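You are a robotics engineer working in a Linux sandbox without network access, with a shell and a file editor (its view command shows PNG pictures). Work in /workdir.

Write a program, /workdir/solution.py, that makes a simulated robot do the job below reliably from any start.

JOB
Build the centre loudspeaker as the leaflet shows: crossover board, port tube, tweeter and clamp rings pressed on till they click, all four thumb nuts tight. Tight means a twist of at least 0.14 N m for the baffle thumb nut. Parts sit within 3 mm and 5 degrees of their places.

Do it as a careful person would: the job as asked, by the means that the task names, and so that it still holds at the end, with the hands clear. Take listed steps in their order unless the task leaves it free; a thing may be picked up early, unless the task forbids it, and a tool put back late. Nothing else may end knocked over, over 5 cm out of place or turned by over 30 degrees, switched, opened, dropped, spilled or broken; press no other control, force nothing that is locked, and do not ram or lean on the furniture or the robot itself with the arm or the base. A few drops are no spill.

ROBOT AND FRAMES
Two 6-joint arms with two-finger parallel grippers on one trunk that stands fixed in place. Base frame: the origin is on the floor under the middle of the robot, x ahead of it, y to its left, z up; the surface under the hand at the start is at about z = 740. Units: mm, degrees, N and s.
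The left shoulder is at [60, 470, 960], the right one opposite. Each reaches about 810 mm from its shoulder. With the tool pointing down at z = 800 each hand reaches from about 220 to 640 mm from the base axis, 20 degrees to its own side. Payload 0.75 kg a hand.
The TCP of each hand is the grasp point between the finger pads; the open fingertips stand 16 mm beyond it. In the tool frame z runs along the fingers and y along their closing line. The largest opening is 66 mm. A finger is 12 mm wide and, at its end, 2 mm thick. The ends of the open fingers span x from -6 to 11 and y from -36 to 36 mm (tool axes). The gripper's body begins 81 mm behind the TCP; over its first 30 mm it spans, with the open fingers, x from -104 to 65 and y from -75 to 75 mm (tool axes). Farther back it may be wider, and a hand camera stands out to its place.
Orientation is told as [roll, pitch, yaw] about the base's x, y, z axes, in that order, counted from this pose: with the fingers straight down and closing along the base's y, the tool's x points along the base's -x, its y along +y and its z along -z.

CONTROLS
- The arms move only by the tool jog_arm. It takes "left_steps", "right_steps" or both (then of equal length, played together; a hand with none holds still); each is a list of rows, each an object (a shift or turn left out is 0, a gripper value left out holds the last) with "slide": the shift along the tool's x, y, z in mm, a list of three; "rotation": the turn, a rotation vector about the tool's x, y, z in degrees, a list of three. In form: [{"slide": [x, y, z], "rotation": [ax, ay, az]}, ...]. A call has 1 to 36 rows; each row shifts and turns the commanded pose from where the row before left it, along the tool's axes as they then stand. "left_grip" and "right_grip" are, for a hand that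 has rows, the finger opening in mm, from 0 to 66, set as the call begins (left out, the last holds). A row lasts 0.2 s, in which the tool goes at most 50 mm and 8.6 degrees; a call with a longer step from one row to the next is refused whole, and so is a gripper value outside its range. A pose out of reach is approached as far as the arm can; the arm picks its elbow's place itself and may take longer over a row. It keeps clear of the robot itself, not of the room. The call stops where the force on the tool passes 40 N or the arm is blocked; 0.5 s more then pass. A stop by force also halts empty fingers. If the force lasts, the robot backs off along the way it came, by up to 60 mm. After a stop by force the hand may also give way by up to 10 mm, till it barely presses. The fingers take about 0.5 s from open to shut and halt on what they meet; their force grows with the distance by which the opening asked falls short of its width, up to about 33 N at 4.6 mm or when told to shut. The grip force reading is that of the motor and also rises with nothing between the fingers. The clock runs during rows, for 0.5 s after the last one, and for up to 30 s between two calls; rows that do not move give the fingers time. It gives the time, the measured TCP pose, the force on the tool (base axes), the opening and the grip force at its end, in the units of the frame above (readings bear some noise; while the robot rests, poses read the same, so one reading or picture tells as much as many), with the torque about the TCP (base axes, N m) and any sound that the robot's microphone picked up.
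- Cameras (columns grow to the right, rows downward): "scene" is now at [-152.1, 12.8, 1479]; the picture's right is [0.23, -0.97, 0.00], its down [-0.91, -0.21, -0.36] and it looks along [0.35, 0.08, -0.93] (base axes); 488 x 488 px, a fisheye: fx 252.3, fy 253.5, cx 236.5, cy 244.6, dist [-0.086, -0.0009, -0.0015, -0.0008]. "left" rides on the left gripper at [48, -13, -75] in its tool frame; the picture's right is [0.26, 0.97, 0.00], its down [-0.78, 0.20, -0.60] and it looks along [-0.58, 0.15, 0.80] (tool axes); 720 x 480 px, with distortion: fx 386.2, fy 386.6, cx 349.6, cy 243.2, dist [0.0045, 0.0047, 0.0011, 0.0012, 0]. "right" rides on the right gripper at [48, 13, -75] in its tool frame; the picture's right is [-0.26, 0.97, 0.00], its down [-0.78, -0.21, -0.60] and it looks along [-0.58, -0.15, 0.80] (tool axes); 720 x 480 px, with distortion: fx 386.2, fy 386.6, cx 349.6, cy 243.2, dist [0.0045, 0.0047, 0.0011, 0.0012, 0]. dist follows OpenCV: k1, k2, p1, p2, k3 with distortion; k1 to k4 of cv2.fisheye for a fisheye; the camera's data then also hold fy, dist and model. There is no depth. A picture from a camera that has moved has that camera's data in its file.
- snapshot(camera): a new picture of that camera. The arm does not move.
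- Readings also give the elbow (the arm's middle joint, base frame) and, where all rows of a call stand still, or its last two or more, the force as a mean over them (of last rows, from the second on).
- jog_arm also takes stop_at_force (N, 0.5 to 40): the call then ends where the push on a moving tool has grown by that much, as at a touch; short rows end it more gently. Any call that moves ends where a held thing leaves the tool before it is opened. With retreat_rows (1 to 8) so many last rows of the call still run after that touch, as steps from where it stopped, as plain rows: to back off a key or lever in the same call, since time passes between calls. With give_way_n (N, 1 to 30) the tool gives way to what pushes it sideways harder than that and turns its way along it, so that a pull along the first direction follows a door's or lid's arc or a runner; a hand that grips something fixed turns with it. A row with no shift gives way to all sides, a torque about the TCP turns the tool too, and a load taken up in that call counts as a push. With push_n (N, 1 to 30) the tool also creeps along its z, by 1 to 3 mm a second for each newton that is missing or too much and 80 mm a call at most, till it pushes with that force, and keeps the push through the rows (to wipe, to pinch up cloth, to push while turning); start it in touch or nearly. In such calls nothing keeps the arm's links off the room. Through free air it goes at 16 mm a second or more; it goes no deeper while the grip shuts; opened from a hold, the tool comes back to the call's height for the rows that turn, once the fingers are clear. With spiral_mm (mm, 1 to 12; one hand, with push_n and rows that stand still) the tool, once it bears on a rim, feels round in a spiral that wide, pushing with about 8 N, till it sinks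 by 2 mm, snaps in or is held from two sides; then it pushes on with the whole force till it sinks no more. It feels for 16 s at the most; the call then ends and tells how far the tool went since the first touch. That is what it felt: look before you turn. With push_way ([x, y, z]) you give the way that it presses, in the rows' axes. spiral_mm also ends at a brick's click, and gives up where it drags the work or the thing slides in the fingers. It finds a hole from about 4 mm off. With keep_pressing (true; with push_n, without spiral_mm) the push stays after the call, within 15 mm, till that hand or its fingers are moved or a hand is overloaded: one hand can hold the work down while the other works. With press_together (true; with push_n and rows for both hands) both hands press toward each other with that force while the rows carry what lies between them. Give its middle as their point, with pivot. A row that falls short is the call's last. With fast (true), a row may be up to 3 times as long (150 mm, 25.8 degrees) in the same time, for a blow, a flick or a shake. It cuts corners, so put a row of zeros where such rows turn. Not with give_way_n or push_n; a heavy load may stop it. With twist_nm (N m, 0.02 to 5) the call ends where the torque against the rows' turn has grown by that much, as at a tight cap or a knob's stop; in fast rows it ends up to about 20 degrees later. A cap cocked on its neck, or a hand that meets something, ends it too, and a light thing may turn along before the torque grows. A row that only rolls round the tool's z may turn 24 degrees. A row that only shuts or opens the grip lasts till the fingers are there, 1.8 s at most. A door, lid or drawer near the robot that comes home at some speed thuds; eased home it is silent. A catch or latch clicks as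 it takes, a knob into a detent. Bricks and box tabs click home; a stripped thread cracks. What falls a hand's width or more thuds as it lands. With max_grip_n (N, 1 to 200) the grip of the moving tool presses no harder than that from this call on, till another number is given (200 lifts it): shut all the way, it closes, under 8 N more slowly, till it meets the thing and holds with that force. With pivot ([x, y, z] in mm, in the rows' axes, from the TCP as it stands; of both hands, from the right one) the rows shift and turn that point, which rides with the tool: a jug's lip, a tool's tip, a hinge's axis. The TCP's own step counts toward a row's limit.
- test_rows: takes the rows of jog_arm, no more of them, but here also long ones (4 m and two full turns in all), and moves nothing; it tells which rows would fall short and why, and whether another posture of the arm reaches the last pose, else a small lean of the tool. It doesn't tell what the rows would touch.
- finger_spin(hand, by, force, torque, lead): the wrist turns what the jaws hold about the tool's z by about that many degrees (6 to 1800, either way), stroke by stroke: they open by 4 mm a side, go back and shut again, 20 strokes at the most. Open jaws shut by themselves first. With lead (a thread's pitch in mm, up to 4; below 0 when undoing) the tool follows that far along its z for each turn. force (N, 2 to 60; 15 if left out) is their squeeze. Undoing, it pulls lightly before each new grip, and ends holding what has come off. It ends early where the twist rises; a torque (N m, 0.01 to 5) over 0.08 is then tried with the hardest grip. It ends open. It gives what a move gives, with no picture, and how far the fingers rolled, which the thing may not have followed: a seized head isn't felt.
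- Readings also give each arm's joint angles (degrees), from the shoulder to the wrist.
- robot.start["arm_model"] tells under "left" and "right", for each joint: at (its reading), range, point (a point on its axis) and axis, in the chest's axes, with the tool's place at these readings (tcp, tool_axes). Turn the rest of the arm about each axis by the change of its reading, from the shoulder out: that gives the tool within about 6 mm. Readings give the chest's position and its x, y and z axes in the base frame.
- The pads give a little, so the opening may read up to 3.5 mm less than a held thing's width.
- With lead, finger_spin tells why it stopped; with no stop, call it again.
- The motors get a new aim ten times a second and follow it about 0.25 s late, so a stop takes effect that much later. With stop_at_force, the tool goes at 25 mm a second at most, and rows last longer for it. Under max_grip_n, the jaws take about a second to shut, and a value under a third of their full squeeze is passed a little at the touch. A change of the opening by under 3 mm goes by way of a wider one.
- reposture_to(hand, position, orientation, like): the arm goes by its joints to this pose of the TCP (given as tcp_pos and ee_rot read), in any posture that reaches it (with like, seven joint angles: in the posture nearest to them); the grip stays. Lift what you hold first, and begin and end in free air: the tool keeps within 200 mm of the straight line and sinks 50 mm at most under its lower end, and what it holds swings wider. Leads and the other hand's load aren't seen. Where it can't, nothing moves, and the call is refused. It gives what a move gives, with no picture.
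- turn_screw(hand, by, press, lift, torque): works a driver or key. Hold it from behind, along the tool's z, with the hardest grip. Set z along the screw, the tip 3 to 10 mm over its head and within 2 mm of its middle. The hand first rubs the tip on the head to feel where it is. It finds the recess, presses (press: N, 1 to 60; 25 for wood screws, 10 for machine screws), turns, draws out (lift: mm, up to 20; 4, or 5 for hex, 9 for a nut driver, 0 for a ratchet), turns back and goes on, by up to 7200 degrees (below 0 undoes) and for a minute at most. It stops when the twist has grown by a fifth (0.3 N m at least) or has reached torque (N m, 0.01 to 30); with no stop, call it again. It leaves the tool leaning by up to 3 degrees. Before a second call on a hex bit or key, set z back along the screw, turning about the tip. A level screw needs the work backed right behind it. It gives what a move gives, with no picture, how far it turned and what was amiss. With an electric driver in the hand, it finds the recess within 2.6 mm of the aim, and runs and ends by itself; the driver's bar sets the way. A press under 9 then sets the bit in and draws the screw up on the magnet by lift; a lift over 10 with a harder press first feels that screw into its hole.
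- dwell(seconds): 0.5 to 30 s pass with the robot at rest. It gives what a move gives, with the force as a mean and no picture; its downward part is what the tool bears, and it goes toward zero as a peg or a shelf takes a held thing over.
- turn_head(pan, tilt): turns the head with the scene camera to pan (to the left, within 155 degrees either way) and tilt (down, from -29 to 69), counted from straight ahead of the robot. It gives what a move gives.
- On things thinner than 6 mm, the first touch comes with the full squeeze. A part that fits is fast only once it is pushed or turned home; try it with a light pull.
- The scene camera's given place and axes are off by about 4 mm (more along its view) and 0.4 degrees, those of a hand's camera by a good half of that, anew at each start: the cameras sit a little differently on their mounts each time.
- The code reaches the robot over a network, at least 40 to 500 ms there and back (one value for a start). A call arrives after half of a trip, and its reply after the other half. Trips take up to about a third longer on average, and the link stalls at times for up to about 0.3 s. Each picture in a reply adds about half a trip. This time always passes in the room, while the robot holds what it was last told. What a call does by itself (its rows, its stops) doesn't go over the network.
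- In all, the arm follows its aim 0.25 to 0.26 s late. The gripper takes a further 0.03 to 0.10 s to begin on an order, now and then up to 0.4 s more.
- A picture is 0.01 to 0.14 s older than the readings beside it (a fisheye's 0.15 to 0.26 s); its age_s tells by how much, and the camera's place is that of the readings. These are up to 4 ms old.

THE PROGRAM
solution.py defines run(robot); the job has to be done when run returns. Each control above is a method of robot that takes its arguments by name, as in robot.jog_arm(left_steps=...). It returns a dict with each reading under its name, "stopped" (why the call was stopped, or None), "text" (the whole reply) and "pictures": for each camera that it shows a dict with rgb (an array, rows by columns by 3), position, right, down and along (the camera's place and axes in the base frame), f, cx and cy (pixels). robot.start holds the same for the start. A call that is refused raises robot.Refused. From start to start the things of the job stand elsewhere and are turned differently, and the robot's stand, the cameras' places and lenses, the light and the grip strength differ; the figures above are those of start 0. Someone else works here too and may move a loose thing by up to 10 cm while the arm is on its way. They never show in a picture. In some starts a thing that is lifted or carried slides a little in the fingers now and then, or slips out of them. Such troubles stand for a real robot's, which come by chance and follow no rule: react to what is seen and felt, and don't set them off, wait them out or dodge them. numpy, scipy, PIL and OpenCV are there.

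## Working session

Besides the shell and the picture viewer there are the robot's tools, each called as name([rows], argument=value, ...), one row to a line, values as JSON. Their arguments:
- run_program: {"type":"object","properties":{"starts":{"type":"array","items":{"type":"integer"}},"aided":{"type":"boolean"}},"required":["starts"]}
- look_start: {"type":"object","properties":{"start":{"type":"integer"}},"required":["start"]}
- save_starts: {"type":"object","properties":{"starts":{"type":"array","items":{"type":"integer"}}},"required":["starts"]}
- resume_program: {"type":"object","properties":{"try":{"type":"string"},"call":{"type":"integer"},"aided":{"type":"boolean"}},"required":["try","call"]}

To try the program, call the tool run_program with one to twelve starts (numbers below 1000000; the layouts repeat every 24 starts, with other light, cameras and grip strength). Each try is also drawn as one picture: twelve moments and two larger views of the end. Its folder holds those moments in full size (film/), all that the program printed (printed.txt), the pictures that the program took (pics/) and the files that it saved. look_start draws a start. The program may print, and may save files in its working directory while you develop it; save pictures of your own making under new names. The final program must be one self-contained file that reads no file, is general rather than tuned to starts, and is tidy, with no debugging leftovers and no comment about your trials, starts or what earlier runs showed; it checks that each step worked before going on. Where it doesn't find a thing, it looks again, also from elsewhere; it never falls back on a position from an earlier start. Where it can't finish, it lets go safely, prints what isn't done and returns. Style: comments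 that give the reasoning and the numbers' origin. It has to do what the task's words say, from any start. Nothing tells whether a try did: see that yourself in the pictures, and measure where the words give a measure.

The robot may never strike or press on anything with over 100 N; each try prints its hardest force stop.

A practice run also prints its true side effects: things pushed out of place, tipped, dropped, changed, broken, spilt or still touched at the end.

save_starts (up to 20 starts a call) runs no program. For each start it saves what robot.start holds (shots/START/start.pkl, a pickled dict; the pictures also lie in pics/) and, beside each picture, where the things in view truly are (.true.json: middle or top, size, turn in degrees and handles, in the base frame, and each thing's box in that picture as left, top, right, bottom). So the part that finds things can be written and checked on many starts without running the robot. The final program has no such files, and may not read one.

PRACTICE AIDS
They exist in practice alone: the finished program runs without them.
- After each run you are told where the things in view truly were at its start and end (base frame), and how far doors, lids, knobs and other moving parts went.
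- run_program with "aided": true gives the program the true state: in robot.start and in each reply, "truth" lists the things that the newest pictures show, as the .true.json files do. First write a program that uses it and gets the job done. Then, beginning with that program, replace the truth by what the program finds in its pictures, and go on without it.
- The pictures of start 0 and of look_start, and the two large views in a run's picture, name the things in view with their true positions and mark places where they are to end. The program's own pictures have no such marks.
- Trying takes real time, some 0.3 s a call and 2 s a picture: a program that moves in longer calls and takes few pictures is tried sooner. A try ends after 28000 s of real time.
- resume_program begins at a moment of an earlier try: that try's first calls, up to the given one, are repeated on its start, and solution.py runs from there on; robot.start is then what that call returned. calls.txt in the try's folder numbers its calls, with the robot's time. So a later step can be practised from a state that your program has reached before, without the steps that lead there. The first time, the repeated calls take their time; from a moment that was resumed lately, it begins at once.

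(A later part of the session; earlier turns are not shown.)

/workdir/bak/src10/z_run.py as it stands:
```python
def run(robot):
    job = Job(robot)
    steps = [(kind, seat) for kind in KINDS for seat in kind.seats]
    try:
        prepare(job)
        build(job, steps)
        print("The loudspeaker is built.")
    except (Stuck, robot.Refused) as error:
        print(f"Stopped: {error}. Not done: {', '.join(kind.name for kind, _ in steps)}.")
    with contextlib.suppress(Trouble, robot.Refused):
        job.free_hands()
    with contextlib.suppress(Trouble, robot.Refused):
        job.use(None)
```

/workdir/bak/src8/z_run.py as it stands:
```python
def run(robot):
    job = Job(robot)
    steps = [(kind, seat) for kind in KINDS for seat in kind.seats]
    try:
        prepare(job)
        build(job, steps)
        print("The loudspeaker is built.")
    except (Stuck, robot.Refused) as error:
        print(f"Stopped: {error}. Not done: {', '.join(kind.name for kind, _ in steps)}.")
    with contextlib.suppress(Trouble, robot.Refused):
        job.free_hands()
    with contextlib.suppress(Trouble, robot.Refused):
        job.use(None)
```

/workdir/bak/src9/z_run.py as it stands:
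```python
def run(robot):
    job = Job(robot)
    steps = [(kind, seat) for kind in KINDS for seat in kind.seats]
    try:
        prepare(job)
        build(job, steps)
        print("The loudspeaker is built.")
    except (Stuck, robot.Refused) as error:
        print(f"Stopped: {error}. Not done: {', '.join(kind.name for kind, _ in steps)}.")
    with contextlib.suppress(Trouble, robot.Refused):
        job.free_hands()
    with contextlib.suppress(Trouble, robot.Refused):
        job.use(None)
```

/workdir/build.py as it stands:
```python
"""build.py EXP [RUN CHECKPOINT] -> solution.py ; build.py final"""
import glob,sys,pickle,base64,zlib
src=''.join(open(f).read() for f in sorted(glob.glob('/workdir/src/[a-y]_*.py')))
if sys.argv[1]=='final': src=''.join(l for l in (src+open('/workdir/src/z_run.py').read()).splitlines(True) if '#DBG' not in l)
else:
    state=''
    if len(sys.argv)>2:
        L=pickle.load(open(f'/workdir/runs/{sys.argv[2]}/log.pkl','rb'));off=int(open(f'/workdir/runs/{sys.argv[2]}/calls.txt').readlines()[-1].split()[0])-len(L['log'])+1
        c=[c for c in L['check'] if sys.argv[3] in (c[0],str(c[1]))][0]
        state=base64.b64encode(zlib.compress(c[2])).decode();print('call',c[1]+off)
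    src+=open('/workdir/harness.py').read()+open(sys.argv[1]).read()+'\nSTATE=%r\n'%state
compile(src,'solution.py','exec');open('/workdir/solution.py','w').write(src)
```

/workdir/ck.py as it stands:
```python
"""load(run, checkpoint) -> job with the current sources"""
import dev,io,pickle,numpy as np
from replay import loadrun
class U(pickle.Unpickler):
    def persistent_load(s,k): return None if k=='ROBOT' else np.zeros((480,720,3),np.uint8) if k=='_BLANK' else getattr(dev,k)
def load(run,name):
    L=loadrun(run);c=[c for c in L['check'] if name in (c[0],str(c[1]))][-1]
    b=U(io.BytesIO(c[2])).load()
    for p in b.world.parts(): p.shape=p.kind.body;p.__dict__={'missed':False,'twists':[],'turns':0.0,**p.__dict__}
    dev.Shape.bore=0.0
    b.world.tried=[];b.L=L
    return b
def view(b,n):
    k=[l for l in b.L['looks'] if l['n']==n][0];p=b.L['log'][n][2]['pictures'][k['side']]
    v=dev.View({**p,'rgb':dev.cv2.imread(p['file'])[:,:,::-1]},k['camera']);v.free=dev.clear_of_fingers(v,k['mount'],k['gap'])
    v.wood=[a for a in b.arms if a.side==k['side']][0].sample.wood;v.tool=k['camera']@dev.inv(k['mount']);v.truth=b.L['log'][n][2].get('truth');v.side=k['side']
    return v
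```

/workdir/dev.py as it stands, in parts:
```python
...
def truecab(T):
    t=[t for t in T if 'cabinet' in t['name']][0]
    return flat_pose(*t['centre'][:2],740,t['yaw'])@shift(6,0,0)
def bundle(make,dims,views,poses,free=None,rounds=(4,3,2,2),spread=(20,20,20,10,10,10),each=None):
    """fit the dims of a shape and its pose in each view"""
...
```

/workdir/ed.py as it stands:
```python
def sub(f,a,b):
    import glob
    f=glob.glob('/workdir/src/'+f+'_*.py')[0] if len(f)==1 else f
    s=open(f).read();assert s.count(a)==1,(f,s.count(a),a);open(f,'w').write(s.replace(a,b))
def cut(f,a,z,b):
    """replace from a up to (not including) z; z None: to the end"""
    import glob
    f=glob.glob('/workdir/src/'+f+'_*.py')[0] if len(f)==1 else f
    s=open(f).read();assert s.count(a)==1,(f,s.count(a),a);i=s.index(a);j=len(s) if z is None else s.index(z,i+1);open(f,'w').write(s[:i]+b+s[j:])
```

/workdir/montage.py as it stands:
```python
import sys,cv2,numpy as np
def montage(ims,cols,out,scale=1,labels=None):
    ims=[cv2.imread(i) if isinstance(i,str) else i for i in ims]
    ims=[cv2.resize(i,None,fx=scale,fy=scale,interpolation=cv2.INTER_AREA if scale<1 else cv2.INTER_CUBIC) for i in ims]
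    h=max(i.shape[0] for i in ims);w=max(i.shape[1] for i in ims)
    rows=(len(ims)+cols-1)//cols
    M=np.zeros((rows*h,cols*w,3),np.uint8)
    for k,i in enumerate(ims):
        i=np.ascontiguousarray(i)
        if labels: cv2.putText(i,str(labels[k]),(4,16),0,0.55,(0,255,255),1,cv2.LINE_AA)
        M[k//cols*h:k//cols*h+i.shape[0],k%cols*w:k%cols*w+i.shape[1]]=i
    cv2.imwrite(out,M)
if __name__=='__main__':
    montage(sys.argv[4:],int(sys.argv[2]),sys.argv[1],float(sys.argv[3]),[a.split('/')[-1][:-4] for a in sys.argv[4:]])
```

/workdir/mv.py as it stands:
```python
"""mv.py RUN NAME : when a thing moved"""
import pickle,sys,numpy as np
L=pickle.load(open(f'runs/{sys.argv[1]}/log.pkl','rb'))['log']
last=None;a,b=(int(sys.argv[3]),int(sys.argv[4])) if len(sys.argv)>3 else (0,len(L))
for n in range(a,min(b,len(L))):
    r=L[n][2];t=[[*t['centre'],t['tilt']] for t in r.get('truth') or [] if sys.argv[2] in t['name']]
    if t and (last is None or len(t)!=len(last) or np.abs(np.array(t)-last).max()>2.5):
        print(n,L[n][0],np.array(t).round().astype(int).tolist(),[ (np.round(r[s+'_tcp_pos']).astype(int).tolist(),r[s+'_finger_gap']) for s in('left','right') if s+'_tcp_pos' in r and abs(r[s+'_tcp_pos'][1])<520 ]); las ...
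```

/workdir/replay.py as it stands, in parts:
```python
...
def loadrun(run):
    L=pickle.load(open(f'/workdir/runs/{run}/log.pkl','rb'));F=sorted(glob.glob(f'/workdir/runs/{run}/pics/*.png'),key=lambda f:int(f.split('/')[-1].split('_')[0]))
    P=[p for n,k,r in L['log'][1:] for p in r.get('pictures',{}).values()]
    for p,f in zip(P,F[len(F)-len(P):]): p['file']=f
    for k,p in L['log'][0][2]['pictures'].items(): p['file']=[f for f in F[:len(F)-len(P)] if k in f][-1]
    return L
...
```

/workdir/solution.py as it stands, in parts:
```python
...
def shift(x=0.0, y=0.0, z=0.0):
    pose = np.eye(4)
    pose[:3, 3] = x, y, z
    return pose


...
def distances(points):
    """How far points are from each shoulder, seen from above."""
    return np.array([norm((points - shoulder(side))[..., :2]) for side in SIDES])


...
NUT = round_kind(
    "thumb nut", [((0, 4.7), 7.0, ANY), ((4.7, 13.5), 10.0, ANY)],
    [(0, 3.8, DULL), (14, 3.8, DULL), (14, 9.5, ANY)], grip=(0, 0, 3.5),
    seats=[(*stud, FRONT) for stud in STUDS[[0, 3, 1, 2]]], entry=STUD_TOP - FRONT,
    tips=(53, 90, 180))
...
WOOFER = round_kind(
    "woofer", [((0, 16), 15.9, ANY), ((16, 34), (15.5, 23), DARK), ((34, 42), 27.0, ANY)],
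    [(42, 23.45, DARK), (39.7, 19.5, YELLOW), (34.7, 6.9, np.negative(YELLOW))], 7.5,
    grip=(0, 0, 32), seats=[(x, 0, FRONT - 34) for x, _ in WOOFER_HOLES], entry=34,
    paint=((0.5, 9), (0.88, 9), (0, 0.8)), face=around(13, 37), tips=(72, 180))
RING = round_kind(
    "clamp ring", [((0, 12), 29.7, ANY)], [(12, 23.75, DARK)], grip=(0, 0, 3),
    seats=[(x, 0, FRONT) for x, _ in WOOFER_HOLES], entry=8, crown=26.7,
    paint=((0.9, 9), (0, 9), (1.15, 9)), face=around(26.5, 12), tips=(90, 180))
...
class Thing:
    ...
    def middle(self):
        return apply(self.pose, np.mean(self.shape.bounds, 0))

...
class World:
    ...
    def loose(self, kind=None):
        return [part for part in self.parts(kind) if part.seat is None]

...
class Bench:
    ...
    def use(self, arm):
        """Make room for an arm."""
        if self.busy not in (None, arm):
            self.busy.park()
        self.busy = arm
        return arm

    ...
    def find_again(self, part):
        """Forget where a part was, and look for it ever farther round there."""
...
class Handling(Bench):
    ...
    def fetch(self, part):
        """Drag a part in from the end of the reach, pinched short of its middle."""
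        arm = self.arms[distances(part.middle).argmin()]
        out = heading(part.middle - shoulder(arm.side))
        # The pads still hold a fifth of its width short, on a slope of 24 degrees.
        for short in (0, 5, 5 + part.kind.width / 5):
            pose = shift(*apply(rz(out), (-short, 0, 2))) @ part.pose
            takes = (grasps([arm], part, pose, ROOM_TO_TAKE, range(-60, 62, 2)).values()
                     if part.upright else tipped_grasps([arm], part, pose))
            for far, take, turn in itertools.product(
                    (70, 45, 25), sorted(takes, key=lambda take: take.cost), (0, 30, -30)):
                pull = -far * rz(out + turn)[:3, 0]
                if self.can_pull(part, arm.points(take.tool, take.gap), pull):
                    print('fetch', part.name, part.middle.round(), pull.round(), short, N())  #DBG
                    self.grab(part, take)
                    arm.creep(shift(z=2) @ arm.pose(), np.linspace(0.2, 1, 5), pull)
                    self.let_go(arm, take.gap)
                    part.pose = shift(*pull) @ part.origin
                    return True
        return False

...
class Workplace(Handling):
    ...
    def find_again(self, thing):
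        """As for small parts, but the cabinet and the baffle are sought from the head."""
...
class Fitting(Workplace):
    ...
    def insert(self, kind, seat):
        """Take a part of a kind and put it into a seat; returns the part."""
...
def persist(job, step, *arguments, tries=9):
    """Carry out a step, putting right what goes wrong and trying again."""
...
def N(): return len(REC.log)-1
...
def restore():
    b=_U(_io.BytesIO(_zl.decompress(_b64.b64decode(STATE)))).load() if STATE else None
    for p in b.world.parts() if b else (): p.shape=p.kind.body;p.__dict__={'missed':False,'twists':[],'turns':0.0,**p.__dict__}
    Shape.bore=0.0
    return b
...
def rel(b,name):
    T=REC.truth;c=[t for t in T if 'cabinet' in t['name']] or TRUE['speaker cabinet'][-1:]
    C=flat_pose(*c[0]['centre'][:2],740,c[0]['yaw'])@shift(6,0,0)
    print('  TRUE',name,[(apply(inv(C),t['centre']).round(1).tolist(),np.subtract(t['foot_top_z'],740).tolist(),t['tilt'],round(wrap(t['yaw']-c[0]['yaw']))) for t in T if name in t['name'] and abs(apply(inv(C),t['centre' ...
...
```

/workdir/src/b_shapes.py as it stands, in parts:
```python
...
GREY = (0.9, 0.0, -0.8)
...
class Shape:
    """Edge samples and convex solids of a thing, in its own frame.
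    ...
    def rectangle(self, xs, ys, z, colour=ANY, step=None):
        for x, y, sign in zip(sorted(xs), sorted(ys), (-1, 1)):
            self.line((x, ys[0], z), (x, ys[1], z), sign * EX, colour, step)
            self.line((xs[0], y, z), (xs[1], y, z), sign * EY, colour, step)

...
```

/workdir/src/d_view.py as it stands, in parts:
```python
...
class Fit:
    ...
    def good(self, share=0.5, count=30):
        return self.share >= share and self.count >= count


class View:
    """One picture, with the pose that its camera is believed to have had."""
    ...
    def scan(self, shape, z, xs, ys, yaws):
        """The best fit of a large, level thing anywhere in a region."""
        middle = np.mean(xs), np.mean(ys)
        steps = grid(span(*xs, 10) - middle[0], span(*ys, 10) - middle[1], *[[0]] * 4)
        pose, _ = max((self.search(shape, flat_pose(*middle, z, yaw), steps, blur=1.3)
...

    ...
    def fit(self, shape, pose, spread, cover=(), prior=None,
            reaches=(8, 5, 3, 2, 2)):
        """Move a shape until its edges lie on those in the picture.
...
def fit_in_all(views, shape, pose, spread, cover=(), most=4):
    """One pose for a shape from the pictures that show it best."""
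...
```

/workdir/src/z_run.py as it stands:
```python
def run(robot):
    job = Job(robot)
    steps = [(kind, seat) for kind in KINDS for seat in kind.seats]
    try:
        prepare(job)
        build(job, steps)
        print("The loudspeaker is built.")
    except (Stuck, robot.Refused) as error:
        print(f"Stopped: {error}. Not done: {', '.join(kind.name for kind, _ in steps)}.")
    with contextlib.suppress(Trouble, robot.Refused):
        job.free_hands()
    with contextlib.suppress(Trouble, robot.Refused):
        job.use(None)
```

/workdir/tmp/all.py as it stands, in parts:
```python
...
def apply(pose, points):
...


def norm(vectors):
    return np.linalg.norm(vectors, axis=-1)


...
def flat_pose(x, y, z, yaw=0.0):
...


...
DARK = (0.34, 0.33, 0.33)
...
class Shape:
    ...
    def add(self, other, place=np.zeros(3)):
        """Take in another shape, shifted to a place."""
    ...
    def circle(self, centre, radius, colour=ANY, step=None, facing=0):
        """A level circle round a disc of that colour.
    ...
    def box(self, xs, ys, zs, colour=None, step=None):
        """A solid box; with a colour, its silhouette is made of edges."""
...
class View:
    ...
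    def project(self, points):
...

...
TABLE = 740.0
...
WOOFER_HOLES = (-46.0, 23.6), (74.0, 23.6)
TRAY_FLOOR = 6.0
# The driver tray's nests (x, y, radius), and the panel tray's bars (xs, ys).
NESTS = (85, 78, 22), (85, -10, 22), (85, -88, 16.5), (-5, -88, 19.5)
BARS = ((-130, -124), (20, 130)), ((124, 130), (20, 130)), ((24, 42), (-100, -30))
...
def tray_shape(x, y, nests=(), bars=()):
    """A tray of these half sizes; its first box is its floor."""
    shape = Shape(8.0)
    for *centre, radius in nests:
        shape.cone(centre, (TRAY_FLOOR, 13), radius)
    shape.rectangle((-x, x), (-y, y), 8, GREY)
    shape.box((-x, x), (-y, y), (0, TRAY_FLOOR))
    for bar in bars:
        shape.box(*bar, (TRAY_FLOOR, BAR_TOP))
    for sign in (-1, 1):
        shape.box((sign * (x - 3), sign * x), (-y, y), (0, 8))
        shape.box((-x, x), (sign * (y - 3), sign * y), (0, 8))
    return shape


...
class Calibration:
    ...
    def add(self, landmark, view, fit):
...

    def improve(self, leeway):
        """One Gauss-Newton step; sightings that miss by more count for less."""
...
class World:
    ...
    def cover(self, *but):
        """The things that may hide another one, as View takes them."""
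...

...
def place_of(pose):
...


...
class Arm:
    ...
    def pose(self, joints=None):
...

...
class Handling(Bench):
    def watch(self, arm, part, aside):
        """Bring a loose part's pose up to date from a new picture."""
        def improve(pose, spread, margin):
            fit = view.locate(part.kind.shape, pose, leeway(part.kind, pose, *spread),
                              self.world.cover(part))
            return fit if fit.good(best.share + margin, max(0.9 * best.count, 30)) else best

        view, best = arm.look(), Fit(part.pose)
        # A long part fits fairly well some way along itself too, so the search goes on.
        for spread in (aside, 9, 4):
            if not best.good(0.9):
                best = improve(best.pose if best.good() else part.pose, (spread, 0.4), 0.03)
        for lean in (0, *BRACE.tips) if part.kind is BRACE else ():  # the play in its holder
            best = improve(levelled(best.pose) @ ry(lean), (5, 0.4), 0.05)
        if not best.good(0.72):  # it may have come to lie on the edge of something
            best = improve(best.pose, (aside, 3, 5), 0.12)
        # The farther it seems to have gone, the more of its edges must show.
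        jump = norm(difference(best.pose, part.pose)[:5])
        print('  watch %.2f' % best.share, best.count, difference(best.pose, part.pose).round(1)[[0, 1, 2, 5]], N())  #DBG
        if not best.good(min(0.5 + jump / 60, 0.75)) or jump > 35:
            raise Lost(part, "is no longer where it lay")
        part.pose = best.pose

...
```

```bash
cd /workdir && cat > expH.py <<'E'
def body(robot):
    job=restore()
    job.insert(NUT,NUT.seats[3]);rel(job,'nut')
    for K in (WOOFER,RING):
        p=max(job.world.loose(K),key=lambda p:distances(p.middle).min())
        for _ in range(2):
            try: print('FETCH',p.name,p.middle.round(),job.fetch(p),p.middle.round(),N());break
            except Lost as e: print(e);job.find_again(p);p=max(job.world.loose(K),key=lambda p:distances(p.middle).min())
    print('DONE');job.use(None)
E
python3 build.py expH.py 028_start51 nut3 && sed -i 's/for short in (0, 5, 5 + part.kind.width \/ 5):/for short in (5 + part.kind.width \/ 5,):/' solution.py && grep -n "for short in" solution.py
```

```text
call 982
2285:        for short in (5 + part.kind.width / 5,):
```

resume_program(try="028_start51", call=982, aided=true)

```text
start 51: the program ran to its end; ended at 1735 s after 12 calls; force stops 0; side effects: none; picture: runs/029_start51/film.png
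truly, at the start (base frame, mm): speaker cabinet middle [558.0, 21.0, 788.0], turned -111.0 degrees; window brace middle [508.0, 284.0, 778.0], turned 0.0 degrees; front baffle middle [476.0, 424.0, 762.0], turned 0.0 degrees; felt pad middle [420.0, 310.0, 757.0], turned -139.0 degrees; felt pad middle [401.0, 58.0, 751.0], turned -160.0 degrees; woofer middle [739.0, -408.0, 761.0], turned 111.0 degrees; woofer middle [464.0, -322.0, 767.0], turned 0.0 degrees; crossover board middle [698.0, 336.0, 751.0], turned -53.0 degrees; tweeter middle [328.0, -464.0, 752.0], turned -149.0 degrees; port tube middle [451.0, -506.0, 767.0], turned 131.0 degrees; clamp ring middle [659.0, -289.0, 746.0], turned 83.0 degrees; clamp ring middle [448.0, -222.0, 752.0], turned -102.0 degrees; baffle thumb nut middle [590.0, -259.0, 753.0], turned 5.0 degrees; baffle thumb nut middle [516.0, -210.0, 753.0], turned 1.0 degrees; baffle thumb nut middle [419.0, -34.0, 747.0], turned -130.0 degrees; baffle thumb nut middle [416.0, -101.0, 747.0], turned 170.0 degrees
truly, at the end (base frame, mm): speaker cabinet middle [388.0, 38.0, 788.0], turned -111.0 degrees; window brace middle [413.0, 103.0, 781.0], turned 69.0 degrees; front baffle middle [387.0, 33.0, 819.0], turned -111.0 degrees; felt pad middle [400.0, 64.0, 760.0], turned -111.0 degrees; woofer middle [793.0, -362.0, 761.0], turned 110.0 degrees; woofer middle [465.0, -321.0, 767.0], turned 0.0 degrees; crossover board middle [375.0, 4.0, 765.0], turned -111.0 degrees; tweeter middle [328.0, -464.0, 752.0], turned -149.0 degrees; port tube middle [451.0, -506.0, 767.0], turned 131.0 degrees; clamp ring middle [659.0, -289.0, 746.0], turned 83.0 degrees; clamp ring middle [449.0, -221.0, 752.0], turned -102.0 degrees;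 baffle thumb nut middle [591.0, -258.0, 753.0], turned 5.0 degrees; baffle thumb nut middle [475.0, 142.0, 831.0], turned 75.0 degrees; baffle thumb nut middle [379.0, -108.0, 831.0], turned -161.0 degrees; speaker driver tray middle [471.0, -289.0, 746.0], turned -90.0 degrees; speaker leaflet middle [827.0, -26.0, 873.0], turned -85.0 degrees
```

```bash
cd /workdir && cat runs/029_start51/out.txt | sed 's/  */ /g' | cut -c1-160 | grep -v "^ File\|~~\|\^\^" | tail -12; python3 show.py 029_start51 2 0.7 3 6; python3 - <<'E'
import pickle
L=pickle.load(open('/workdir/runs/029_start51/log.pkl','rb'))['log']
for n,x in enumerate(L):
    r=x[2]
    if 'right_tcp_pos' in r and n>4: print(n,r['right_tcp_pos'],r['right_force'],r['right_finger_gap'],[t['centre'] for t in r.get('truth') or [] if 'nut' in t['name'] and t['centre'][2]<800])
E
```

```text
 watch 0.84 109 [ 0.9 2.1 -1.8 -0. ] 3
 watch 0.85 110 [-0.4 1.1 -0.6 0. ] 6
 pick thumb nut right lean 23 gap 33.0 miss [-1.5 -1.1 -4.3] 10
Traceback (most recent call last):
<run_path>.Trouble: the fingers did not get the thumb nut

END calls 12 MB 147 real 18 cpu 4
2
5 [573.3, -252.7, 783.4] [4.6, 2.8, 4.4] 32.6 [[590.0, -259.0, 753.0]]
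7 [574.8, -254.3, 768.8] [-12.8, -5.0, 3.9] 32.6 [[590.0, -259.0, 753.0]]
8 [579.0, -250.8, 762.9] [-12.2, -5.9, 5.5] 32.3 [[591.0, -258.0, 753.0]]
9 [582.1, -249.6, 763.0] [-14.2, -6.7, 7.3] 32.3 [[591.0, -258.0, 753.0]]
10 [583.5, -248.7, 762.9] [-14.4, -6.6, 10.9] 32.3 [[591.0, -258.0, 753.0]]
11 [583.7, -248.6, 762.9] [-14.1, -6.1, 10.3] 32.3 [[591.0, -258.0, 753.0]]
12 [575.7, -252.8, 792.6] [12.8, 5.7, -7.1] 32.6 [[591.0, -258.0, 753.0]]
```

View /workdir/tmp/m.png

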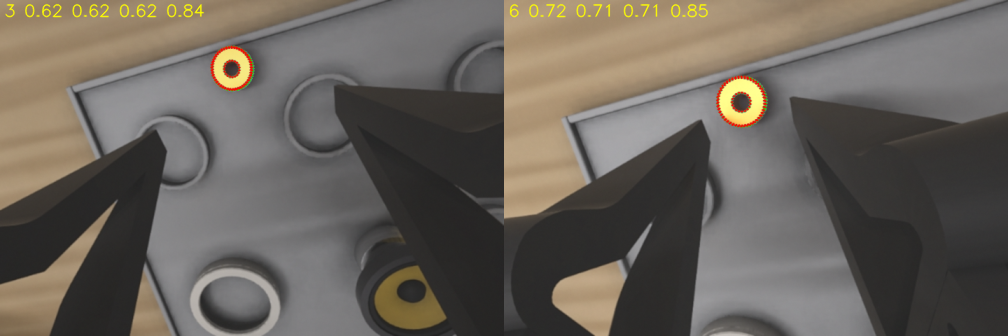

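```bash
cd /workdir && cat > t79.py <<'E'
from dev import *
import ck
job=ck.load('028_start51','nut3')
tray=job.world.trays[0]
print([ (t['name'],t.get('size')) for t in job.L['log'][24][2]['truth'] if 'tray' in t['name']])
vs=[ck.view(job,n) for n in (985,988)]
from replay import loadrun
job.L=loadrun('029_start51');vs+=[ck.view(job,n) for n in (3,6)]
ims=[]
for v in vs:
    c=v.project(apply(tray.pose,[(135,125 if len(ims)>1 else -125,8)]))[0]
    for y in (125,-125):
        p=v.project(apply(tray.pose,[(135,y,8)]))[0]
        if 0<p[0]<720 and 0<p[1]<480: c=p;Y=y
    k=6;x0,y0=(np.clip(c-40,0,(640,400))).astype(int)
    im=cv2.resize(v.rgb[y0:y0+80,x0:x0+80,::-1],None,fx=k,fy=k,interpolation=cv2.INTER_CUBIC)
    for z in (0,4,8,12):
        p=(v.project(apply(tray.pose,[(135,Y,z)]))[0]-(x0,y0)+.5)*k
        cv2.circle(im,tuple(p.astype(int).tolist()),2,(0,0,255),-1)
    ims.append(im)
cv2.imwrite('tmp/m.png',np.hstack(ims)[:,:,:])
E
OMP_NUM_THREADS=1 python3 t79.py
```

```text
[('speaker driver tray', [250.0, 270.0, 13.0])]
```

View /workdir/tmp/m.png

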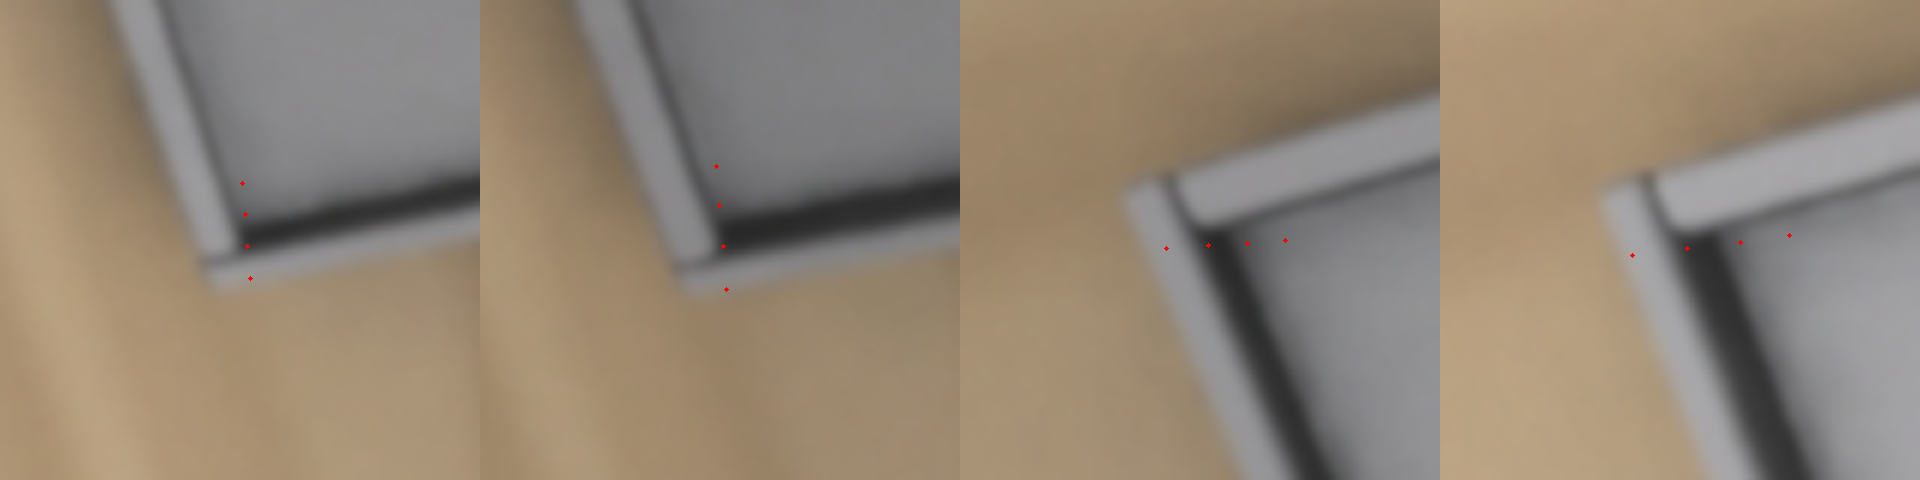

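```bash
cd /workdir && sed -n 1,75p src/b_shapes.py | grep -v '^$' | head -70; grep -n "def fit_in_all" -A22 src/d_view.py; cat > t80.py <<'E'
from dev import *
import ck
for run in ('028_start51','028_start49'):
    job=ck.load(run,'find_parts')
    n1=[c[1] for c in job.L['check'] if c[0]=='find_parts'][0]
    vs=[ck.view(job,l['n']) for l in job.L['looks'] if 40<l['n']<=n1]
    for tray,(x,y) in zip(job.world.trays,((135,125),(150,140))):
        print(run,place_of(tray.pose).round(1))
        for h in (8,10,11,12,13,15):
            s=Shape(8.0);s.rectangle((-x,x),(-y,y),h,GREY)
            f=fit_in_all(vs,s,tray.pose,(5,5,.1,.01,.01,1),job.world.cover())
            print('  ',h,'%.2f'%f.share,f.count,place_of(f.pose).round(1))
E
OMP_NUM_THREADS=1 python3 t80.py
```

```text
# ----------------------------------------------------------------------------
# Shapes: the edges by which a thing is known, and the solids that hide them.
# ----------------------------------------------------------------------------
# How the colour changes across an edge, going away from the face that it
# bounds, as weights on red, green and blue. ANY takes a change of any kind.
ANY = (0.0, 0.0, 0.0)
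DARK = (0.34, 0.33, 0.33)
LIGHT = (-0.34, -0.33, -0.33)
PALE = (0.0, -0.2, -0.8)
GREY = (0.9, 0.0, -0.8)
GREEN = (1.0, -0.2, 0.0)
YELLOW = (-0.5, -0.5, 0.0)
DULL = (1.0, 0.2, -0.2)
class Shape:
    """Edge samples and convex solids of a thing, in its own frame.
    A sample holds a point, its tangent, the outward direction, a colour, and
    whether it is a square corner that only shows as part of the silhouette.
    """
    def __init__(self, step=3.0):
        self.step = step
        self.samples = np.zeros((0, 13))
        self.boxes = []
        self.cones = []
        self.flanks = []
        self.bore = 0.0  # the radius of an upright hole through its middle
    def add(self, other, place=np.zeros(3)):
        """Take in another shape, shifted to a place."""
        def shifted(cone):
            centre, zs, radii = cone
            return centre + place[:2], np.add(zs, place[2]), radii
        self.samples = np.vstack([self.samples, other.samples + np.r_[place, np.zeros(10)]])
        self.boxes += [box + place for box in other.boxes]
        self.cones += map(shifted, other.cones)
        self.flanks += [(shifted(cone), colour) for cone, colour in other.flanks]
    @staticmethod
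    def _rows(points, tangent, outward, colour, corner):
        parts = [np.broadcast_to(np.asarray(part, float), points.shape)
                 for part in (points, tangent, outward, colour)]
        return np.column_stack(parts + [np.full(len(points), float(corner))])
    def _line_rows(self, start, end, outward, colour, step=None, corner=False):
        start, way = np.array(start, float), np.subtract(end, start)
        count = max(1, int(norm(way) / (step or self.step) + 0.37))
        along = (np.arange(count)[:, None] + 1) / (count + 1)
        return self._rows(start + along * way, unit(way), outward, colour, corner)
    def line(self, start, end, outward, colour=ANY, step=None, corner=False):
        self.samples = np.vstack([self.samples, self._line_rows(
            start, end, outward, colour, step, corner)])
    def circle(self, centre, radius, colour=ANY, step=None, facing=0):
        """A level circle round a disc of that colour.
        facing is 1 or -1 for the silhouette of a solid's top or bottom.
        """
        count = max(12, int(2 * np.pi * radius / (step or self.step)))
        angle = np.arange(count) * 2 * np.pi / count
        out = np.c_[np.cos(angle), np.sin(angle), np.zeros(count)]
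        self.samples = np.vstack([self.samples, self._rows(
            centre + radius * out, np.cross(EZ, out), out + facing * EZ, colour,
            facing != 0)])
    def rectangle(self, xs, ys, z, colour=ANY, step=None):
        for x, y, sign in zip(sorted(xs), sorted(ys), (-1, 1)):
            self.line((x, ys[0], z), (x, ys[1], z), sign * EX, colour, step)
            self.line((xs[0], y, z), (xs[1], y, z), sign * EY, colour, step)
268:def fit_in_all(views, shape, pose, spread, cover=(), most=4):
269-    """One pose for a shape from the pictures that show it best."""
270-    def worth(view):
271-        rows = shape.edges(apply(inv(pose), view.camera[:3, 3]))
272-        detail = view.detail(apply(pose, rows[::3, :3]), cover)
273-        return detail.mean() * (detail > 0).mean()
274-
275-    ranked = sorted(((worth(view), view) for view in views), key=lambda pair: -pair[0])
276-    fits = [view.locate(shape, pose, spread, cover, tries=1)
277-            for value, view in ranked[:most] if value > 0.45 * ranked[0][0]]
278-    fits = [fit for fit in fits if fit.count]
279-    if not fits:
280-        return Fit(pose)
281-    matrix, pull = np.linalg.inv(covariance(spread)) / 100, np.zeros(6)
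282-    for fit in fits:
283-        # The cameras' own poses are good to a millimetre and a tenth of a degree.
284-        weight = fit.share ** 6 * np.linalg.inv(
285-            np.linalg.inv(fit.sureness + np.linalg.inv(covariance(spread)))
286-            + covariance((1, 1, 1, 0.1, 0.1, 0.1)))
287-        matrix, pull = matrix + weight, pull + weight @ difference(fit.pose, pose)
288-    return Fit(moved(pose, np.linalg.solve(matrix, pull)), matrix,
289-               sum(fit.count for fit in fits), 8 + sum(fit.tried for fit in fits))
290-
028_start51 [ 467.5 -287.7    0.1]
   8 0.53 254 [ 471.2 -285.4    0.2]
   10 0.57 259 [ 470.5 -286.9    0.3]
   11 0.59 265 [ 468.4 -286.5    0.4]
   12 0.69 312 [ 468.4 -287.2    0.5]
   13 0.68 307 [ 469.3 -288.5    0.3]
   15 0.64 309 [ 469.6 -291.6    0.2]
028_start51 [474.5 353.8   0.1]
   8 0.62 183 [472.6 356.1   0.2]
   10 0.77 268 [473.6 353.8   0.1]
   11 0.76 266 [473.6 353.8   0.1]
   12 0.83 243 [472.6 358.4   0. ]
   13 0.88 261 [472.7 359.2   0. ]
   15 0.78 228 [472.3 361.    0. ]
028_start49 [ 467.2 -238.7    0.3]
   8 0.58 258 [ 466.8 -238.8    0.4]
   10 0.67 295 [ 467.5 -242.9    0.3]
   11 0.72 319 [ 467.1 -242.6    0.1]
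   12 0.69 306 [ 466.  -242.3    0.1]
   13 0.71 312 [ 464.6 -241.7    0.4]
   15 0.64 282 [ 463.7 -241.     0.3]
028_start49 [473.9 395.8   0.2]
   8 0.67 239 [474.1 397.4   0.2]
   10 0.79 286 [474.5 398.7   0.2]
   11 0.86 314 [474.3 398.    0.2]
   12 0.97 355 [474.1 398.9   0.2]
   13 0.97 358 [474.  399.2   0.2]
   15 0.78 286 [474.4 399.7   0.2]
```

```bash
cd /workdir && sed -n 76,179p src/b_shapes.py | grep -v '^$' | grep -A16 "def box\|def distance"; grep -n "tray\b\|trays\|TRAY_FLOOR" src/* | grep -v "^src/f_" | cut -c1-140; cat tmp/t38.out | cut -c1-200
```

```text
    def box(self, xs, ys, zs, colour=None, step=None):
        """A solid box; with a colour, its silhouette is made of edges."""
        box = np.sort([xs, ys, zs], axis=1).T.astype(float)
        self.boxes.append(box)
        if colour is None:
            return
        middle, half = box.mean(0), (box[1] - box[0]) / 2
        for out in grid(*[(-1, 0, 1)] * 3):
            if np.count_nonzero(out) == 2:
                self.line(middle + half * (out - (out == 0)),
                          middle + half * (out + (out == 0)),
                          out, colour, step, corner=True)
    def cone(self, centre, zs, radii, colour=None):
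        """An upright round solid; with a colour, its flanks are edges too."""
        cone = np.array(centre, float), zs, np.broadcast_to(radii, 2)
        self.cones.append(cone)
        if colour is not None:
--
    def distance(self, points, first=0):
        """How far points are from the solids, from the first box on; below 0 inside."""
        nearest = np.full(len(points), np.inf)
        excesses = [np.maximum(low - points, points - high)
                    for low, high in self.boxes[first:]]
        for centre, zs, radii in self.cones:
            z = points[:, 2]
            excesses.append(np.c_[
                norm(points[:, :2] - centre) - np.interp(z, zs, radii),
                np.maximum(zs[0] - z, z - zs[1])])
        for excess in excesses:
            nearest = np.minimum(nearest, norm(np.maximum(excess, 0))
                                 + np.minimum(excess.max(1), 0))
        return nearest
    def bounds(self):
        """The lowest and the highest corner of a box round the solids."""
src/d_view.py:179:        astray = np.mean([norm(self.project(apply(motion(step, pose[:3, 3]), points))
src/d_view.py:181:        blur = 4.0 if astray > 15 else 2.0
src/d_view.py:182:        scores = self.rank(shape, pose, steps[:int(100 + 8 * astray ** 2)],
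src/d_view.py:188:                if astray > 1.5 * pixels:
src/d_view.py:189:                    guess, _ = self.search(shape, guess, steps[:400] * pixels / astray,
src/h_world.py:76:        self.trays = []
src/h_world.py:98:        """How far points are from the trays' rims, nests and bars."""
src/h_world.py:99:        return np.min([tray.shape.distance(apply(inv(tray.pose), points.reshape(-1, 3)), 1)
src/h_world.py:100:                       for tray in self.trays], axis=0).reshape(points.shape[:-1])
src/h_world.py:114:                if thing not in but and thing not in self.trays]
src/h_world.py:119:        for tray in self.trays:
src/h_world.py:120:            points[tray.outside(points) < 0, 2] += TRAY_FLOOR
src/j_grasps.py:30:    Fingers that shut on a tray's rim swing the tray round, so they must pass
src/k_bench.py:40:            "driver tray": (tray_shape(135, 125, NESTS), (350, 650), (-550, 0),
src/k_bench.py:42:            "panel tray": (tray_shape(150, 140, bars=BARS), (350, 650), (150, 650), (-25, 25)),
src/k_bench.py:59:        self.world.trays = [found["driver tray"], found["panel tray"]]
src/k_bench.py:60:        x, y = found["panel tray"].pose[:2, 3]
src/k_bench.py:231:            for tray in self.world.trays:
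src/k_bench.py:232:                fit = fit_in_all(self.views, tray.shape, tray.pose,
src/k_bench.py:234:                tray.pose = fit.pose if fit.good(0.4) else tray.pose
src/l_handling.py:125:            if thing in self.world.trays:
src/l_handling.py:137:        low, high = sorted(tray.pose[1, 3] for tray in self.world.trays)
src/l_handling.py:188:        """The grasps for carrying a part; higher up beside a tray's rim or in a nest."""
src/m_cabinet.py:84:        # brace have to go in by the hand that takes them from their tray.
0 s15 [board l50] [nut r20] [nut r10] [tweeter r44] [tube r10] [ring r38] [ring l50] 26s
1 s0 [nut r10] [tube r0] [woofer r44] 14s
2 s0 [board l30] [pad l20] [nut r0] [nut r0] [tube r0] [woofer r38] [ring l44] 21s
3 s0 [board l20] [nut r0] [nut r0] [tube r0] [woofer r30] [ring r44] 18s
4 s0 [nut r30] [tube r0] [woofer l38] [woofer r10] [ring r44] 15s
5 s0 [nut r0] [nut r20] [tweeter r20] [woofer r38] [ring r38] 16s
6 s0 [board l30] [nut r0] [nut r44] [tweeter r50] [ring r50] 17s
7 s0 [tweeter r0] [woofer r44] [woofer r10] [ring r0] 16s
8 s0 RAKE [nut r0] [nut r38 180>90] [nut l44 90>0] RAKE RAKE [nut r20 90>65] [nut r30 53>0] [tube r0] [ring r30] 24s
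9 s0 [pad l30] [nut r0] [nut r0] [tube r0] [woofer r38] 17s
10 s0 [pad l30] [nut r0] [nut r0] [tube r0] [woofer r30] [ring r38] 20s
11 s1 [nut r38] [nut r0] [nut r0] [tweeter r0] [tube r0] [woofer r10] [woofer r20] [ring r0] 15s
12 s0 RAKE [nut r10] RAKE [nut r44 90>0] [tube r0] 15s
13 s1 [nut r30] RAKE [nut r38 90>0] [tube r30] [woofer r30] [ring r30] 17s
14 s0 [pad l20] [nut r0] [nut r10] RAKE !!!no hand gets the thumb nut to its place [[569.0, -466.0]] [tube r10] 27s
15 s0 [tube r0] [woofer r20] [ring r38] 13s
16 s0 [nut r0] [tube r0] [woofer r20] [woofer r38] [ring r44] 22s
17 s1 [nut l38] [nut r10] [tweeter r38] [woofer r10] [woofer r30] [ring r38] [ring l30] 26s
18 s2 [board l38] [nut r0] [nut r10] [tube r20] [woofer r44] [ring r44] [ring l38] 23s
19 s0 [nut l44] [nut r10] [tweeter r44] [tube r30] [ring r30] 20s
20 s0 [nut r20] [tube r0] 10s
21 s0 [nut r0] [tweeter r30] [tube r38] [woofer l38] [ring r30] 20s
22 s1 [board l50] [nut r10] [tube r0] [woofer r38] [ring r50] 20s
23 s0 [pad l30] [nut r0] [tube r0] [ring r38] 13s
```

```bash
cd /workdir && cp tmp/t38.out tmp/t38.old; cat > t80.py <<'E'
from dev import *
import ck
def mk(x,y,h,w,mode):
    s=Shape(8.0)
    if mode==0: s.rectangle((-x,x),(-y,y),h,GREY)
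    else:
        s.box((-x,x),(-y,y),(0,h),GREY);s.boxes.pop()
    if mode==2: s.rectangle((w-x,x-w),(w-y,y-w),h,DARK)
    return s
R={}
for run in ('028_start51','028_start49','028_start55','028_start60','028_start48'):
    job=ck.load(run,'find_parts')
    n1=[c[1] for c in job.L['check'] if c[0]=='find_parts'][0]
    vs=[ck.view(job,l['n']) for l in job.L['looks'] if 40<l['n']<=n1]
    T={t['name']:t for v in vs for t in v.truth}
    off=(job.cabinet.pose-truecab(list(T.values())))[:2,3]
    for tray,(x,y),nm in zip(job.world.trays,((135,125),(150,140)),('speaker driver tray','speaker panel tray')):
        true=flat_pose(*np.add(T[nm]['centre'][:2],off),740,T[nm]['yaw']+90)
        if run in('028_start51','028_start49'): bundle(lambda h,w,x,y:mk(x,y,h,w,2),dict(h=12,w=4,x=x,y=y),vs,[true]*len(vs),spread=(1,1,.3,.1,.1,.2))
        for mode in range(3):
            f=fit_in_all(vs,mk(x,y,12,4,mode),tray.pose,(5,5,.1,.01,.01,1),job.world.cover())
            R.setdefault(mode,[]).append((round(f.share,2),round(float(norm((f.pose-true)[:2,3])),1)))
        R.setdefault('old',[]).append(round(float(norm((tray.pose-true)[:2,3])),1))
for k,v in R.items(): print(k,v)
E
OMP_NUM_THREADS=1 python3 t80.py
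```

```text
h=10.96(0.18) w=3.55(0.04) x=135.13(0.11) y=124.78(0.12) median px 0.20
h=9.83(0.19) w=3.26(0.06) x=150.30(0.14) y=139.97(0.15) median px 0.18
h=9.12(0.18) w=3.57(0.04) x=135.76(0.12) y=125.64(0.15) median px 0.19
h=10.29(0.28) w=3.05(0.08) x=150.30(0.19) y=139.79(0.21) median px 0.19
0 [(0.69, 2.8), (0.83, 5.5), (0.69, 4.7), (0.97, 3.5), (0.68, 8.9), (0.95, 4.6), (0.64, 2.5), (0.94, 4.4), (0.69, 8.1), (0.9, 3.6)]
1 [(0.89, 2.8), (0.73, 2.1), (0.86, 3.1), (0.78, 3.2), (0.7, 6.4), (0.95, 4.3), (0.81, 1.1), (0.69, 0.3), (0.81, 4.6), (0.93, 1.4)]
2 [(0.83, 1.5), (0.79, 2.7), (0.83, 2.0), (0.78, 2.9), (0.7, 6.1), (0.93, 4.1), (0.82, 0.9), (0.75, 1.9), (0.78, 4.2), (0.93, 2.1)]
old [3.8, 1.6, 0.9, 3.6, 7.6, 4.0, 3.1, 2.7, 6.6, 2.9]
```

```bash
cd /workdir && grep -n "def good" -A4 src/d_view.py; python3 - <<'E'
from ed import *
sub('f','''    shape.rectangle((-x, x), (-y, y), 8, GREY)
    shape.box((-x, x), (-y, y), (0, TRAY_FLOOR))
''','''    shape.box((-x, x), (-y, y), (0, TRAY_RIM), GREY)
    shape.boxes[0][1, 2] = TRAY_FLOOR  # the outline is the rim's, but the tray is hollow
''')
sub('f','''(-y, y), (0, 8))
        shape.box((-x, x), (sign * (y - 3), sign * y), (0, 8))''','''(-y, y), (0, TRAY_RIM))
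        shape.box((-x, x), (sign * (y - 3), sign * y), (0, TRAY_RIM))''')
sub('f','TRAY_FLOOR = 6.0\n','TRAY_FLOOR, TRAY_RIM = 6.0, 10.0\n')
sub('l','''            best = improve(best.pose, (aside, 3, 5), 0.12)
''','''            fit = improve(best.pose, (aside, 3, 5), 0.12)
            if fit.pose[2, 3] > best.pose[2, 3] - 0.5 or not best.good():
                best = fit
''')
E
cat > t81.py <<'E'
from dev import *
from replay import loadrun
import glob
for run in sorted(glob.glob('runs/02[78]_*')):
    L=loadrun(run[5:]);r=[x[2] for x in L['log'][:8] if x[0]=='snapshot' and 'scene' in x[2].get('pictures',{})][0]
    p=r['pictures']['scene'];v=View({**p,'rgb':cv2.imread(p['file'])[:,:,::-1]})
    T={t['name']:t for x in L['log'][:120] for t in x[2].get('truth') or []};o=[]
    for nm,s,reg in (('driver',tray_shape(135,125,NESTS),((350,650),(-550,0),(-25,25))),('panel',tray_shape(150,140,bars=BARS),((350,650),(150,650),(-25,25)))):
        f=v.scan(s,TABLE,*reg);t=T['speaker %s tray'%nm];o.append('%.2f/%d'%(f.share,norm(f.pose[:2,3]-t['centre'][:2])))
    print(*o,end=' | ')
E
OMP_NUM_THREADS=1 python3 t81.py
```

```text
23:    def good(self, share=0.5, count=30):
24-        return self.share >= share and self.count >= count
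25-
26-
27-class View:
1.00/7 0.86/6 | 0.97/9 0.74/11 | 0.98/7 0.86/5 | 0.98/2 0.88/4 | 1.00/13 0.86/10 | 0.98/12 0.82/18 | 0.96/13 0.88/10 | 0.94/3 0.86/6 | 0.96/7 0.90/8 | 0.96/1 0.86/3 | 1.00/17 0.88/18 | 0.97/15 0.88/16 | 0.98/8 0.83/9 | 0.98/13 0.84/12 | 0.95/5 0.84/9 | 0.94/1 0.84/6 | 0.97/8 0.87/7 | 1.00/8 0.86/9 | 0.98/7 0.93/4 | 1.00/6 0.82/5 | 0.98/7 0.88/4 | 0.97/9 0.90/11 | 
```

```bash
cd /workdir && (OMP_NUM_THREADS=1 python3 t38.py > tmp/t38.out 2>&1 &) ; python3 - <<'E'
from ed import *
sub('expH.py','''    job.insert(NUT,NUT.seats[3])''','''    job.world.trays[0].shape=tray_shape(135,125,NESTS);job.world.trays[0].pose=shift(3)@job.world.trays[0].pose
    persist(job,job.insert,NUT,NUT.seats[3])''')
E
python3 build.py expH.py 028_start51 nut3 && sed -i 's/for short in (0, 5, 5 + part.kind.width \/ 5):/for short in (5 + part.kind.width \/ 5,):/' solution.py
```

```text
call 982
```

resume_program(try="028_start51", call=982, aided=true)

```text
start 51: the program ran to its end; ended at 1770 s after 40 calls; force stops 0; side effects: none; picture: runs/030_start51/film.png
truly, at the start (base frame, mm): speaker cabinet middle [558.0, 21.0, 788.0], turned -111.0 degrees; window brace middle [508.0, 284.0, 778.0], turned 0.0 degrees; front baffle middle [476.0, 424.0, 762.0], turned 0.0 degrees; felt pad middle [420.0, 310.0, 757.0], turned -139.0 degrees; felt pad middle [401.0, 58.0, 751.0], turned -160.0 degrees; woofer middle [739.0, -408.0, 761.0], turned 111.0 degrees; woofer middle [464.0, -322.0, 767.0], turned 0.0 degrees; crossover board middle [698.0, 336.0, 751.0], turned -53.0 degrees; tweeter middle [328.0, -464.0, 752.0], turned -149.0 degrees; port tube middle [451.0, -506.0, 767.0], turned 131.0 degrees; clamp ring middle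 [659.0, -289.0, 746.0], turned 83.0 degrees; clamp ring middle [448.0, -222.0, 752.0], turned -102.0 degrees; baffle thumb nut middle [590.0, -259.0, 753.0], turned 5.0 degrees; baffle thumb nut middle [516.0, -210.0, 753.0], turned 1.0 degrees; baffle thumb nut middle [419.0, -34.0, 747.0], turned -130.0 degrees; baffle thumb nut middle [416.0, -101.0, 747.0], turned 170.0 degrees
truly, at the end (base frame, mm): speaker cabinet middle [388.0, 38.0, 788.0], turned -111.0 degrees; window brace middle [413.0, 103.0, 781.0], turned 69.0 degrees; front baffle middle [387.0, 33.0, 819.0], turned -111.0 degrees; felt pad middle [400.0, 64.0, 760.0], turned -111.0 degrees; woofer middle [811.0, -358.0, 761.0], turned 105.0 degrees; woofer middle [464.0, -321.0, 767.0], turned 0.0 degrees; crossover board middle [376.0, 4.0, 765.0], turned -111.0 degrees; tweeter middle [328.0, -464.0, 752.0], turned -149.0 degrees; port tube middle [451.0, -506.0, 767.0], turned 131.0 degrees; clamp ring middle [659.0, -289.0, 746.0], turned 83.0 degrees; clamp ring middle [448.0, -221.0, 752.0], turned -102.0 degrees; baffle thumb nut middle [297.0, -77.0, 837.0], turned 60.0 degrees; baffle thumb nut middle [475.0, 142.0, 831.0], turned 75.0 degrees; baffle thumb nut middle [380.0, -108.0, 831.0], turned -161.0 degrees; speaker driver tray middle [470.0, -289.0, 746.0], turned -90.0 degrees; yellow plug middle [538.0, -621.0, 746.0], turned -80.0 degrees
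```

```bash
cd /workdir && cat runs/030_start51/out.txt | sed 's/  */ /g' | cut -c1-160 | grep -v "^ File\|~~\|\^\^\| cab " | tail -32; python3 mv.py 030_start51 woofer | cut -c1-110; python3 mv.py 030_start51 ring | cut -c1-110
```

```text
 watch 0.80 104 [-0.2 0.8 0.1 -0. ] 3
 watch 0.72 94 [-0.2 0. -0.1 0. ] 6
 pick thumb nut right lean 0 gap 42.0 miss [-0.2 -0.1 -0.3] 10
 hold 0.79 0.82 64 gap 18.9 [ 0.4 0.1 -0.3 -0. 0.8 -0. ] 13
 hold 0.92 0.92 72 gap 18.9 [ 0. 0. -0.1 -0.2 -0.1 0. ] 15
 hold 0.94 0.94 73 gap 18.9 17
 over 2.5 [-0.5 -0.3 13.1 -0.1 0.1 -0.1]
 lower 4.0 [-0.5 0.2 5.5 0.1 0. -0.2] [1. 1. 9.] 23
 hold 0.92 0.92 72 gap 18.9 24
 on stud [-0.3 -0.5 5.1 0.1 -0.1 -0.2]
 seen 0.80 104 [-0. -0.3 -1.2 0.1 -0.3 -0. ] 28
 TRUE nut [([134.0, -43.7, 97.0], [90.0, 104.0], 0, 171), ([-134.3, 44.0, 91.0], [84.0, 98.0], 0, -174), ([-133.8, -43.7, 91.0], [84.0, 98.0], 0, 1), ([133.2, 4
fetch woofer [ 795. -355. 762.] [-69. -11. -0.] 15.8 28
 watch 0.70 221 [-0.5 -0.7 -0.3 -0. ] 30
 watch 0.74 247 [ 0.6 0.5 -0.3 -0. ] 33
 pick woofer right lean 48 gap 66.0 miss [0. 0.5 0. ] 37
Traceback (most recent call last):
<run_path>.Trouble: the fingers did not get the woofer

END calls 40 MB 189 real 64 cpu 5
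0 start [[793, -362, 761, 0], [464, -321, 767, 0]] [([476, 136, 886], 65.6)]
38 jog_arm [[811, -358, 761, 0], [464, -321, 767, 0]] [([764, -350, 780], 0.0)]
0 start [[659, -289, 746, 0], [448, -221, 752, 0]] [([476, 136, 886], 65.6)]
```

```bash
cd /workdir && python3 - <<'E'
from ed import *
sub('l','''        # The pads still hold a fifth of its width short, on a slope of 24 degrees.
        for short in (0, 5, 5 + part.kind.width / 5):''','''        # The pads' edges still hold a tenth of its width short, on a slope of 12 degrees.
        for short in (0, 5, 5 + part.kind.width / 10):''')
E
python3 build.py expH.py 028_start51 nut3 && sed -i 's/for short in (0, 5, 5 + part.kind.width \/ 10):/for short in (5 + part.kind.width \/ 10,):/; s/^    persist(job,job.insert,NUT.*//' solution.py
```

```text
call 982
```

resume_program(try="028_start51", call=982, aided=true)

```text
start 51: the program ran to its end; ended at 1736 s after 13 calls; force stops 0; side effects: none; picture: runs/031_start51/film.png
truly, at the start (base frame, mm): speaker cabinet middle [558.0, 21.0, 788.0], turned -111.0 degrees; window brace middle [508.0, 284.0, 778.0], turned 0.0 degrees; front baffle middle [476.0, 424.0, 762.0], turned 0.0 degrees; felt pad middle [420.0, 310.0, 757.0], turned -139.0 degrees; felt pad middle [401.0, 58.0, 751.0], turned -160.0 degrees; woofer middle [739.0, -408.0, 761.0], turned 111.0 degrees; woofer middle [464.0, -322.0, 767.0], turned 0.0 degrees; crossover board middle [698.0, 336.0, 751.0], turned -53.0 degrees; tweeter middle [328.0, -464.0, 752.0], turned -149.0 degrees; port tube middle [451.0, -506.0, 767.0], turned 131.0 degrees; clamp ring middle [659.0, -289.0, 746.0], turned 83.0 degrees; clamp ring middle [448.0, -222.0, 752.0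], turned -102.0 degrees; baffle thumb nut middle [590.0, -259.0, 753.0], turned 5.0 degrees; baffle thumb nut middle [516.0, -210.0, 753.0], turned 1.0 degrees; baffle thumb nut middle [419.0, -34.0, 747.0], turned -130.0 degrees; baffle thumb nut middle [416.0, -101.0, 747.0], turned 170.0 degrees
truly, at the end (base frame, mm): speaker cabinet middle [388.0, 38.0, 788.0], turned -111.0 degrees; window brace middle [413.0, 103.0, 781.0], turned 69.0 degrees; front baffle middle [387.0, 33.0, 819.0], turned -111.0 degrees; felt pad middle [400.0, 64.0, 760.0], turned -111.0 degrees; woofer middle [818.0, -343.0, 761.0], turned 6.0 degrees; woofer middle [464.0, -321.0, 767.0], turned 0.0 degrees; crossover board middle [375.0, 4.0, 765.0], turned -111.0 degrees; tweeter middle [328.0, -464.0, 752.0], turned -149.0 degrees; port tube middle [451.0, -506.0, 767.0], turned 131.0 degrees; clamp ring middle [659.0, -289.0, 746.0], turned 83.0 degrees; clamp ring middle [448.0, -221.0, 752.0], turned -102.0 degrees; baffle thumb nut middle [590.0, -259.0, 753.0], turned 5.0 degrees; baffle thumb nut middle [475.0, 142.0, 831.0], turned 75.0 degrees; baffle thumb nut middle [379.0, -108.0, 831.0], turned -161.0 degrees; speaker driver tray middle [470.0, -289.0, 746.0], turned -90.0 degrees; yellow plug middle [538.0, -621.0, 746.0], turned -80.0 degrees
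```

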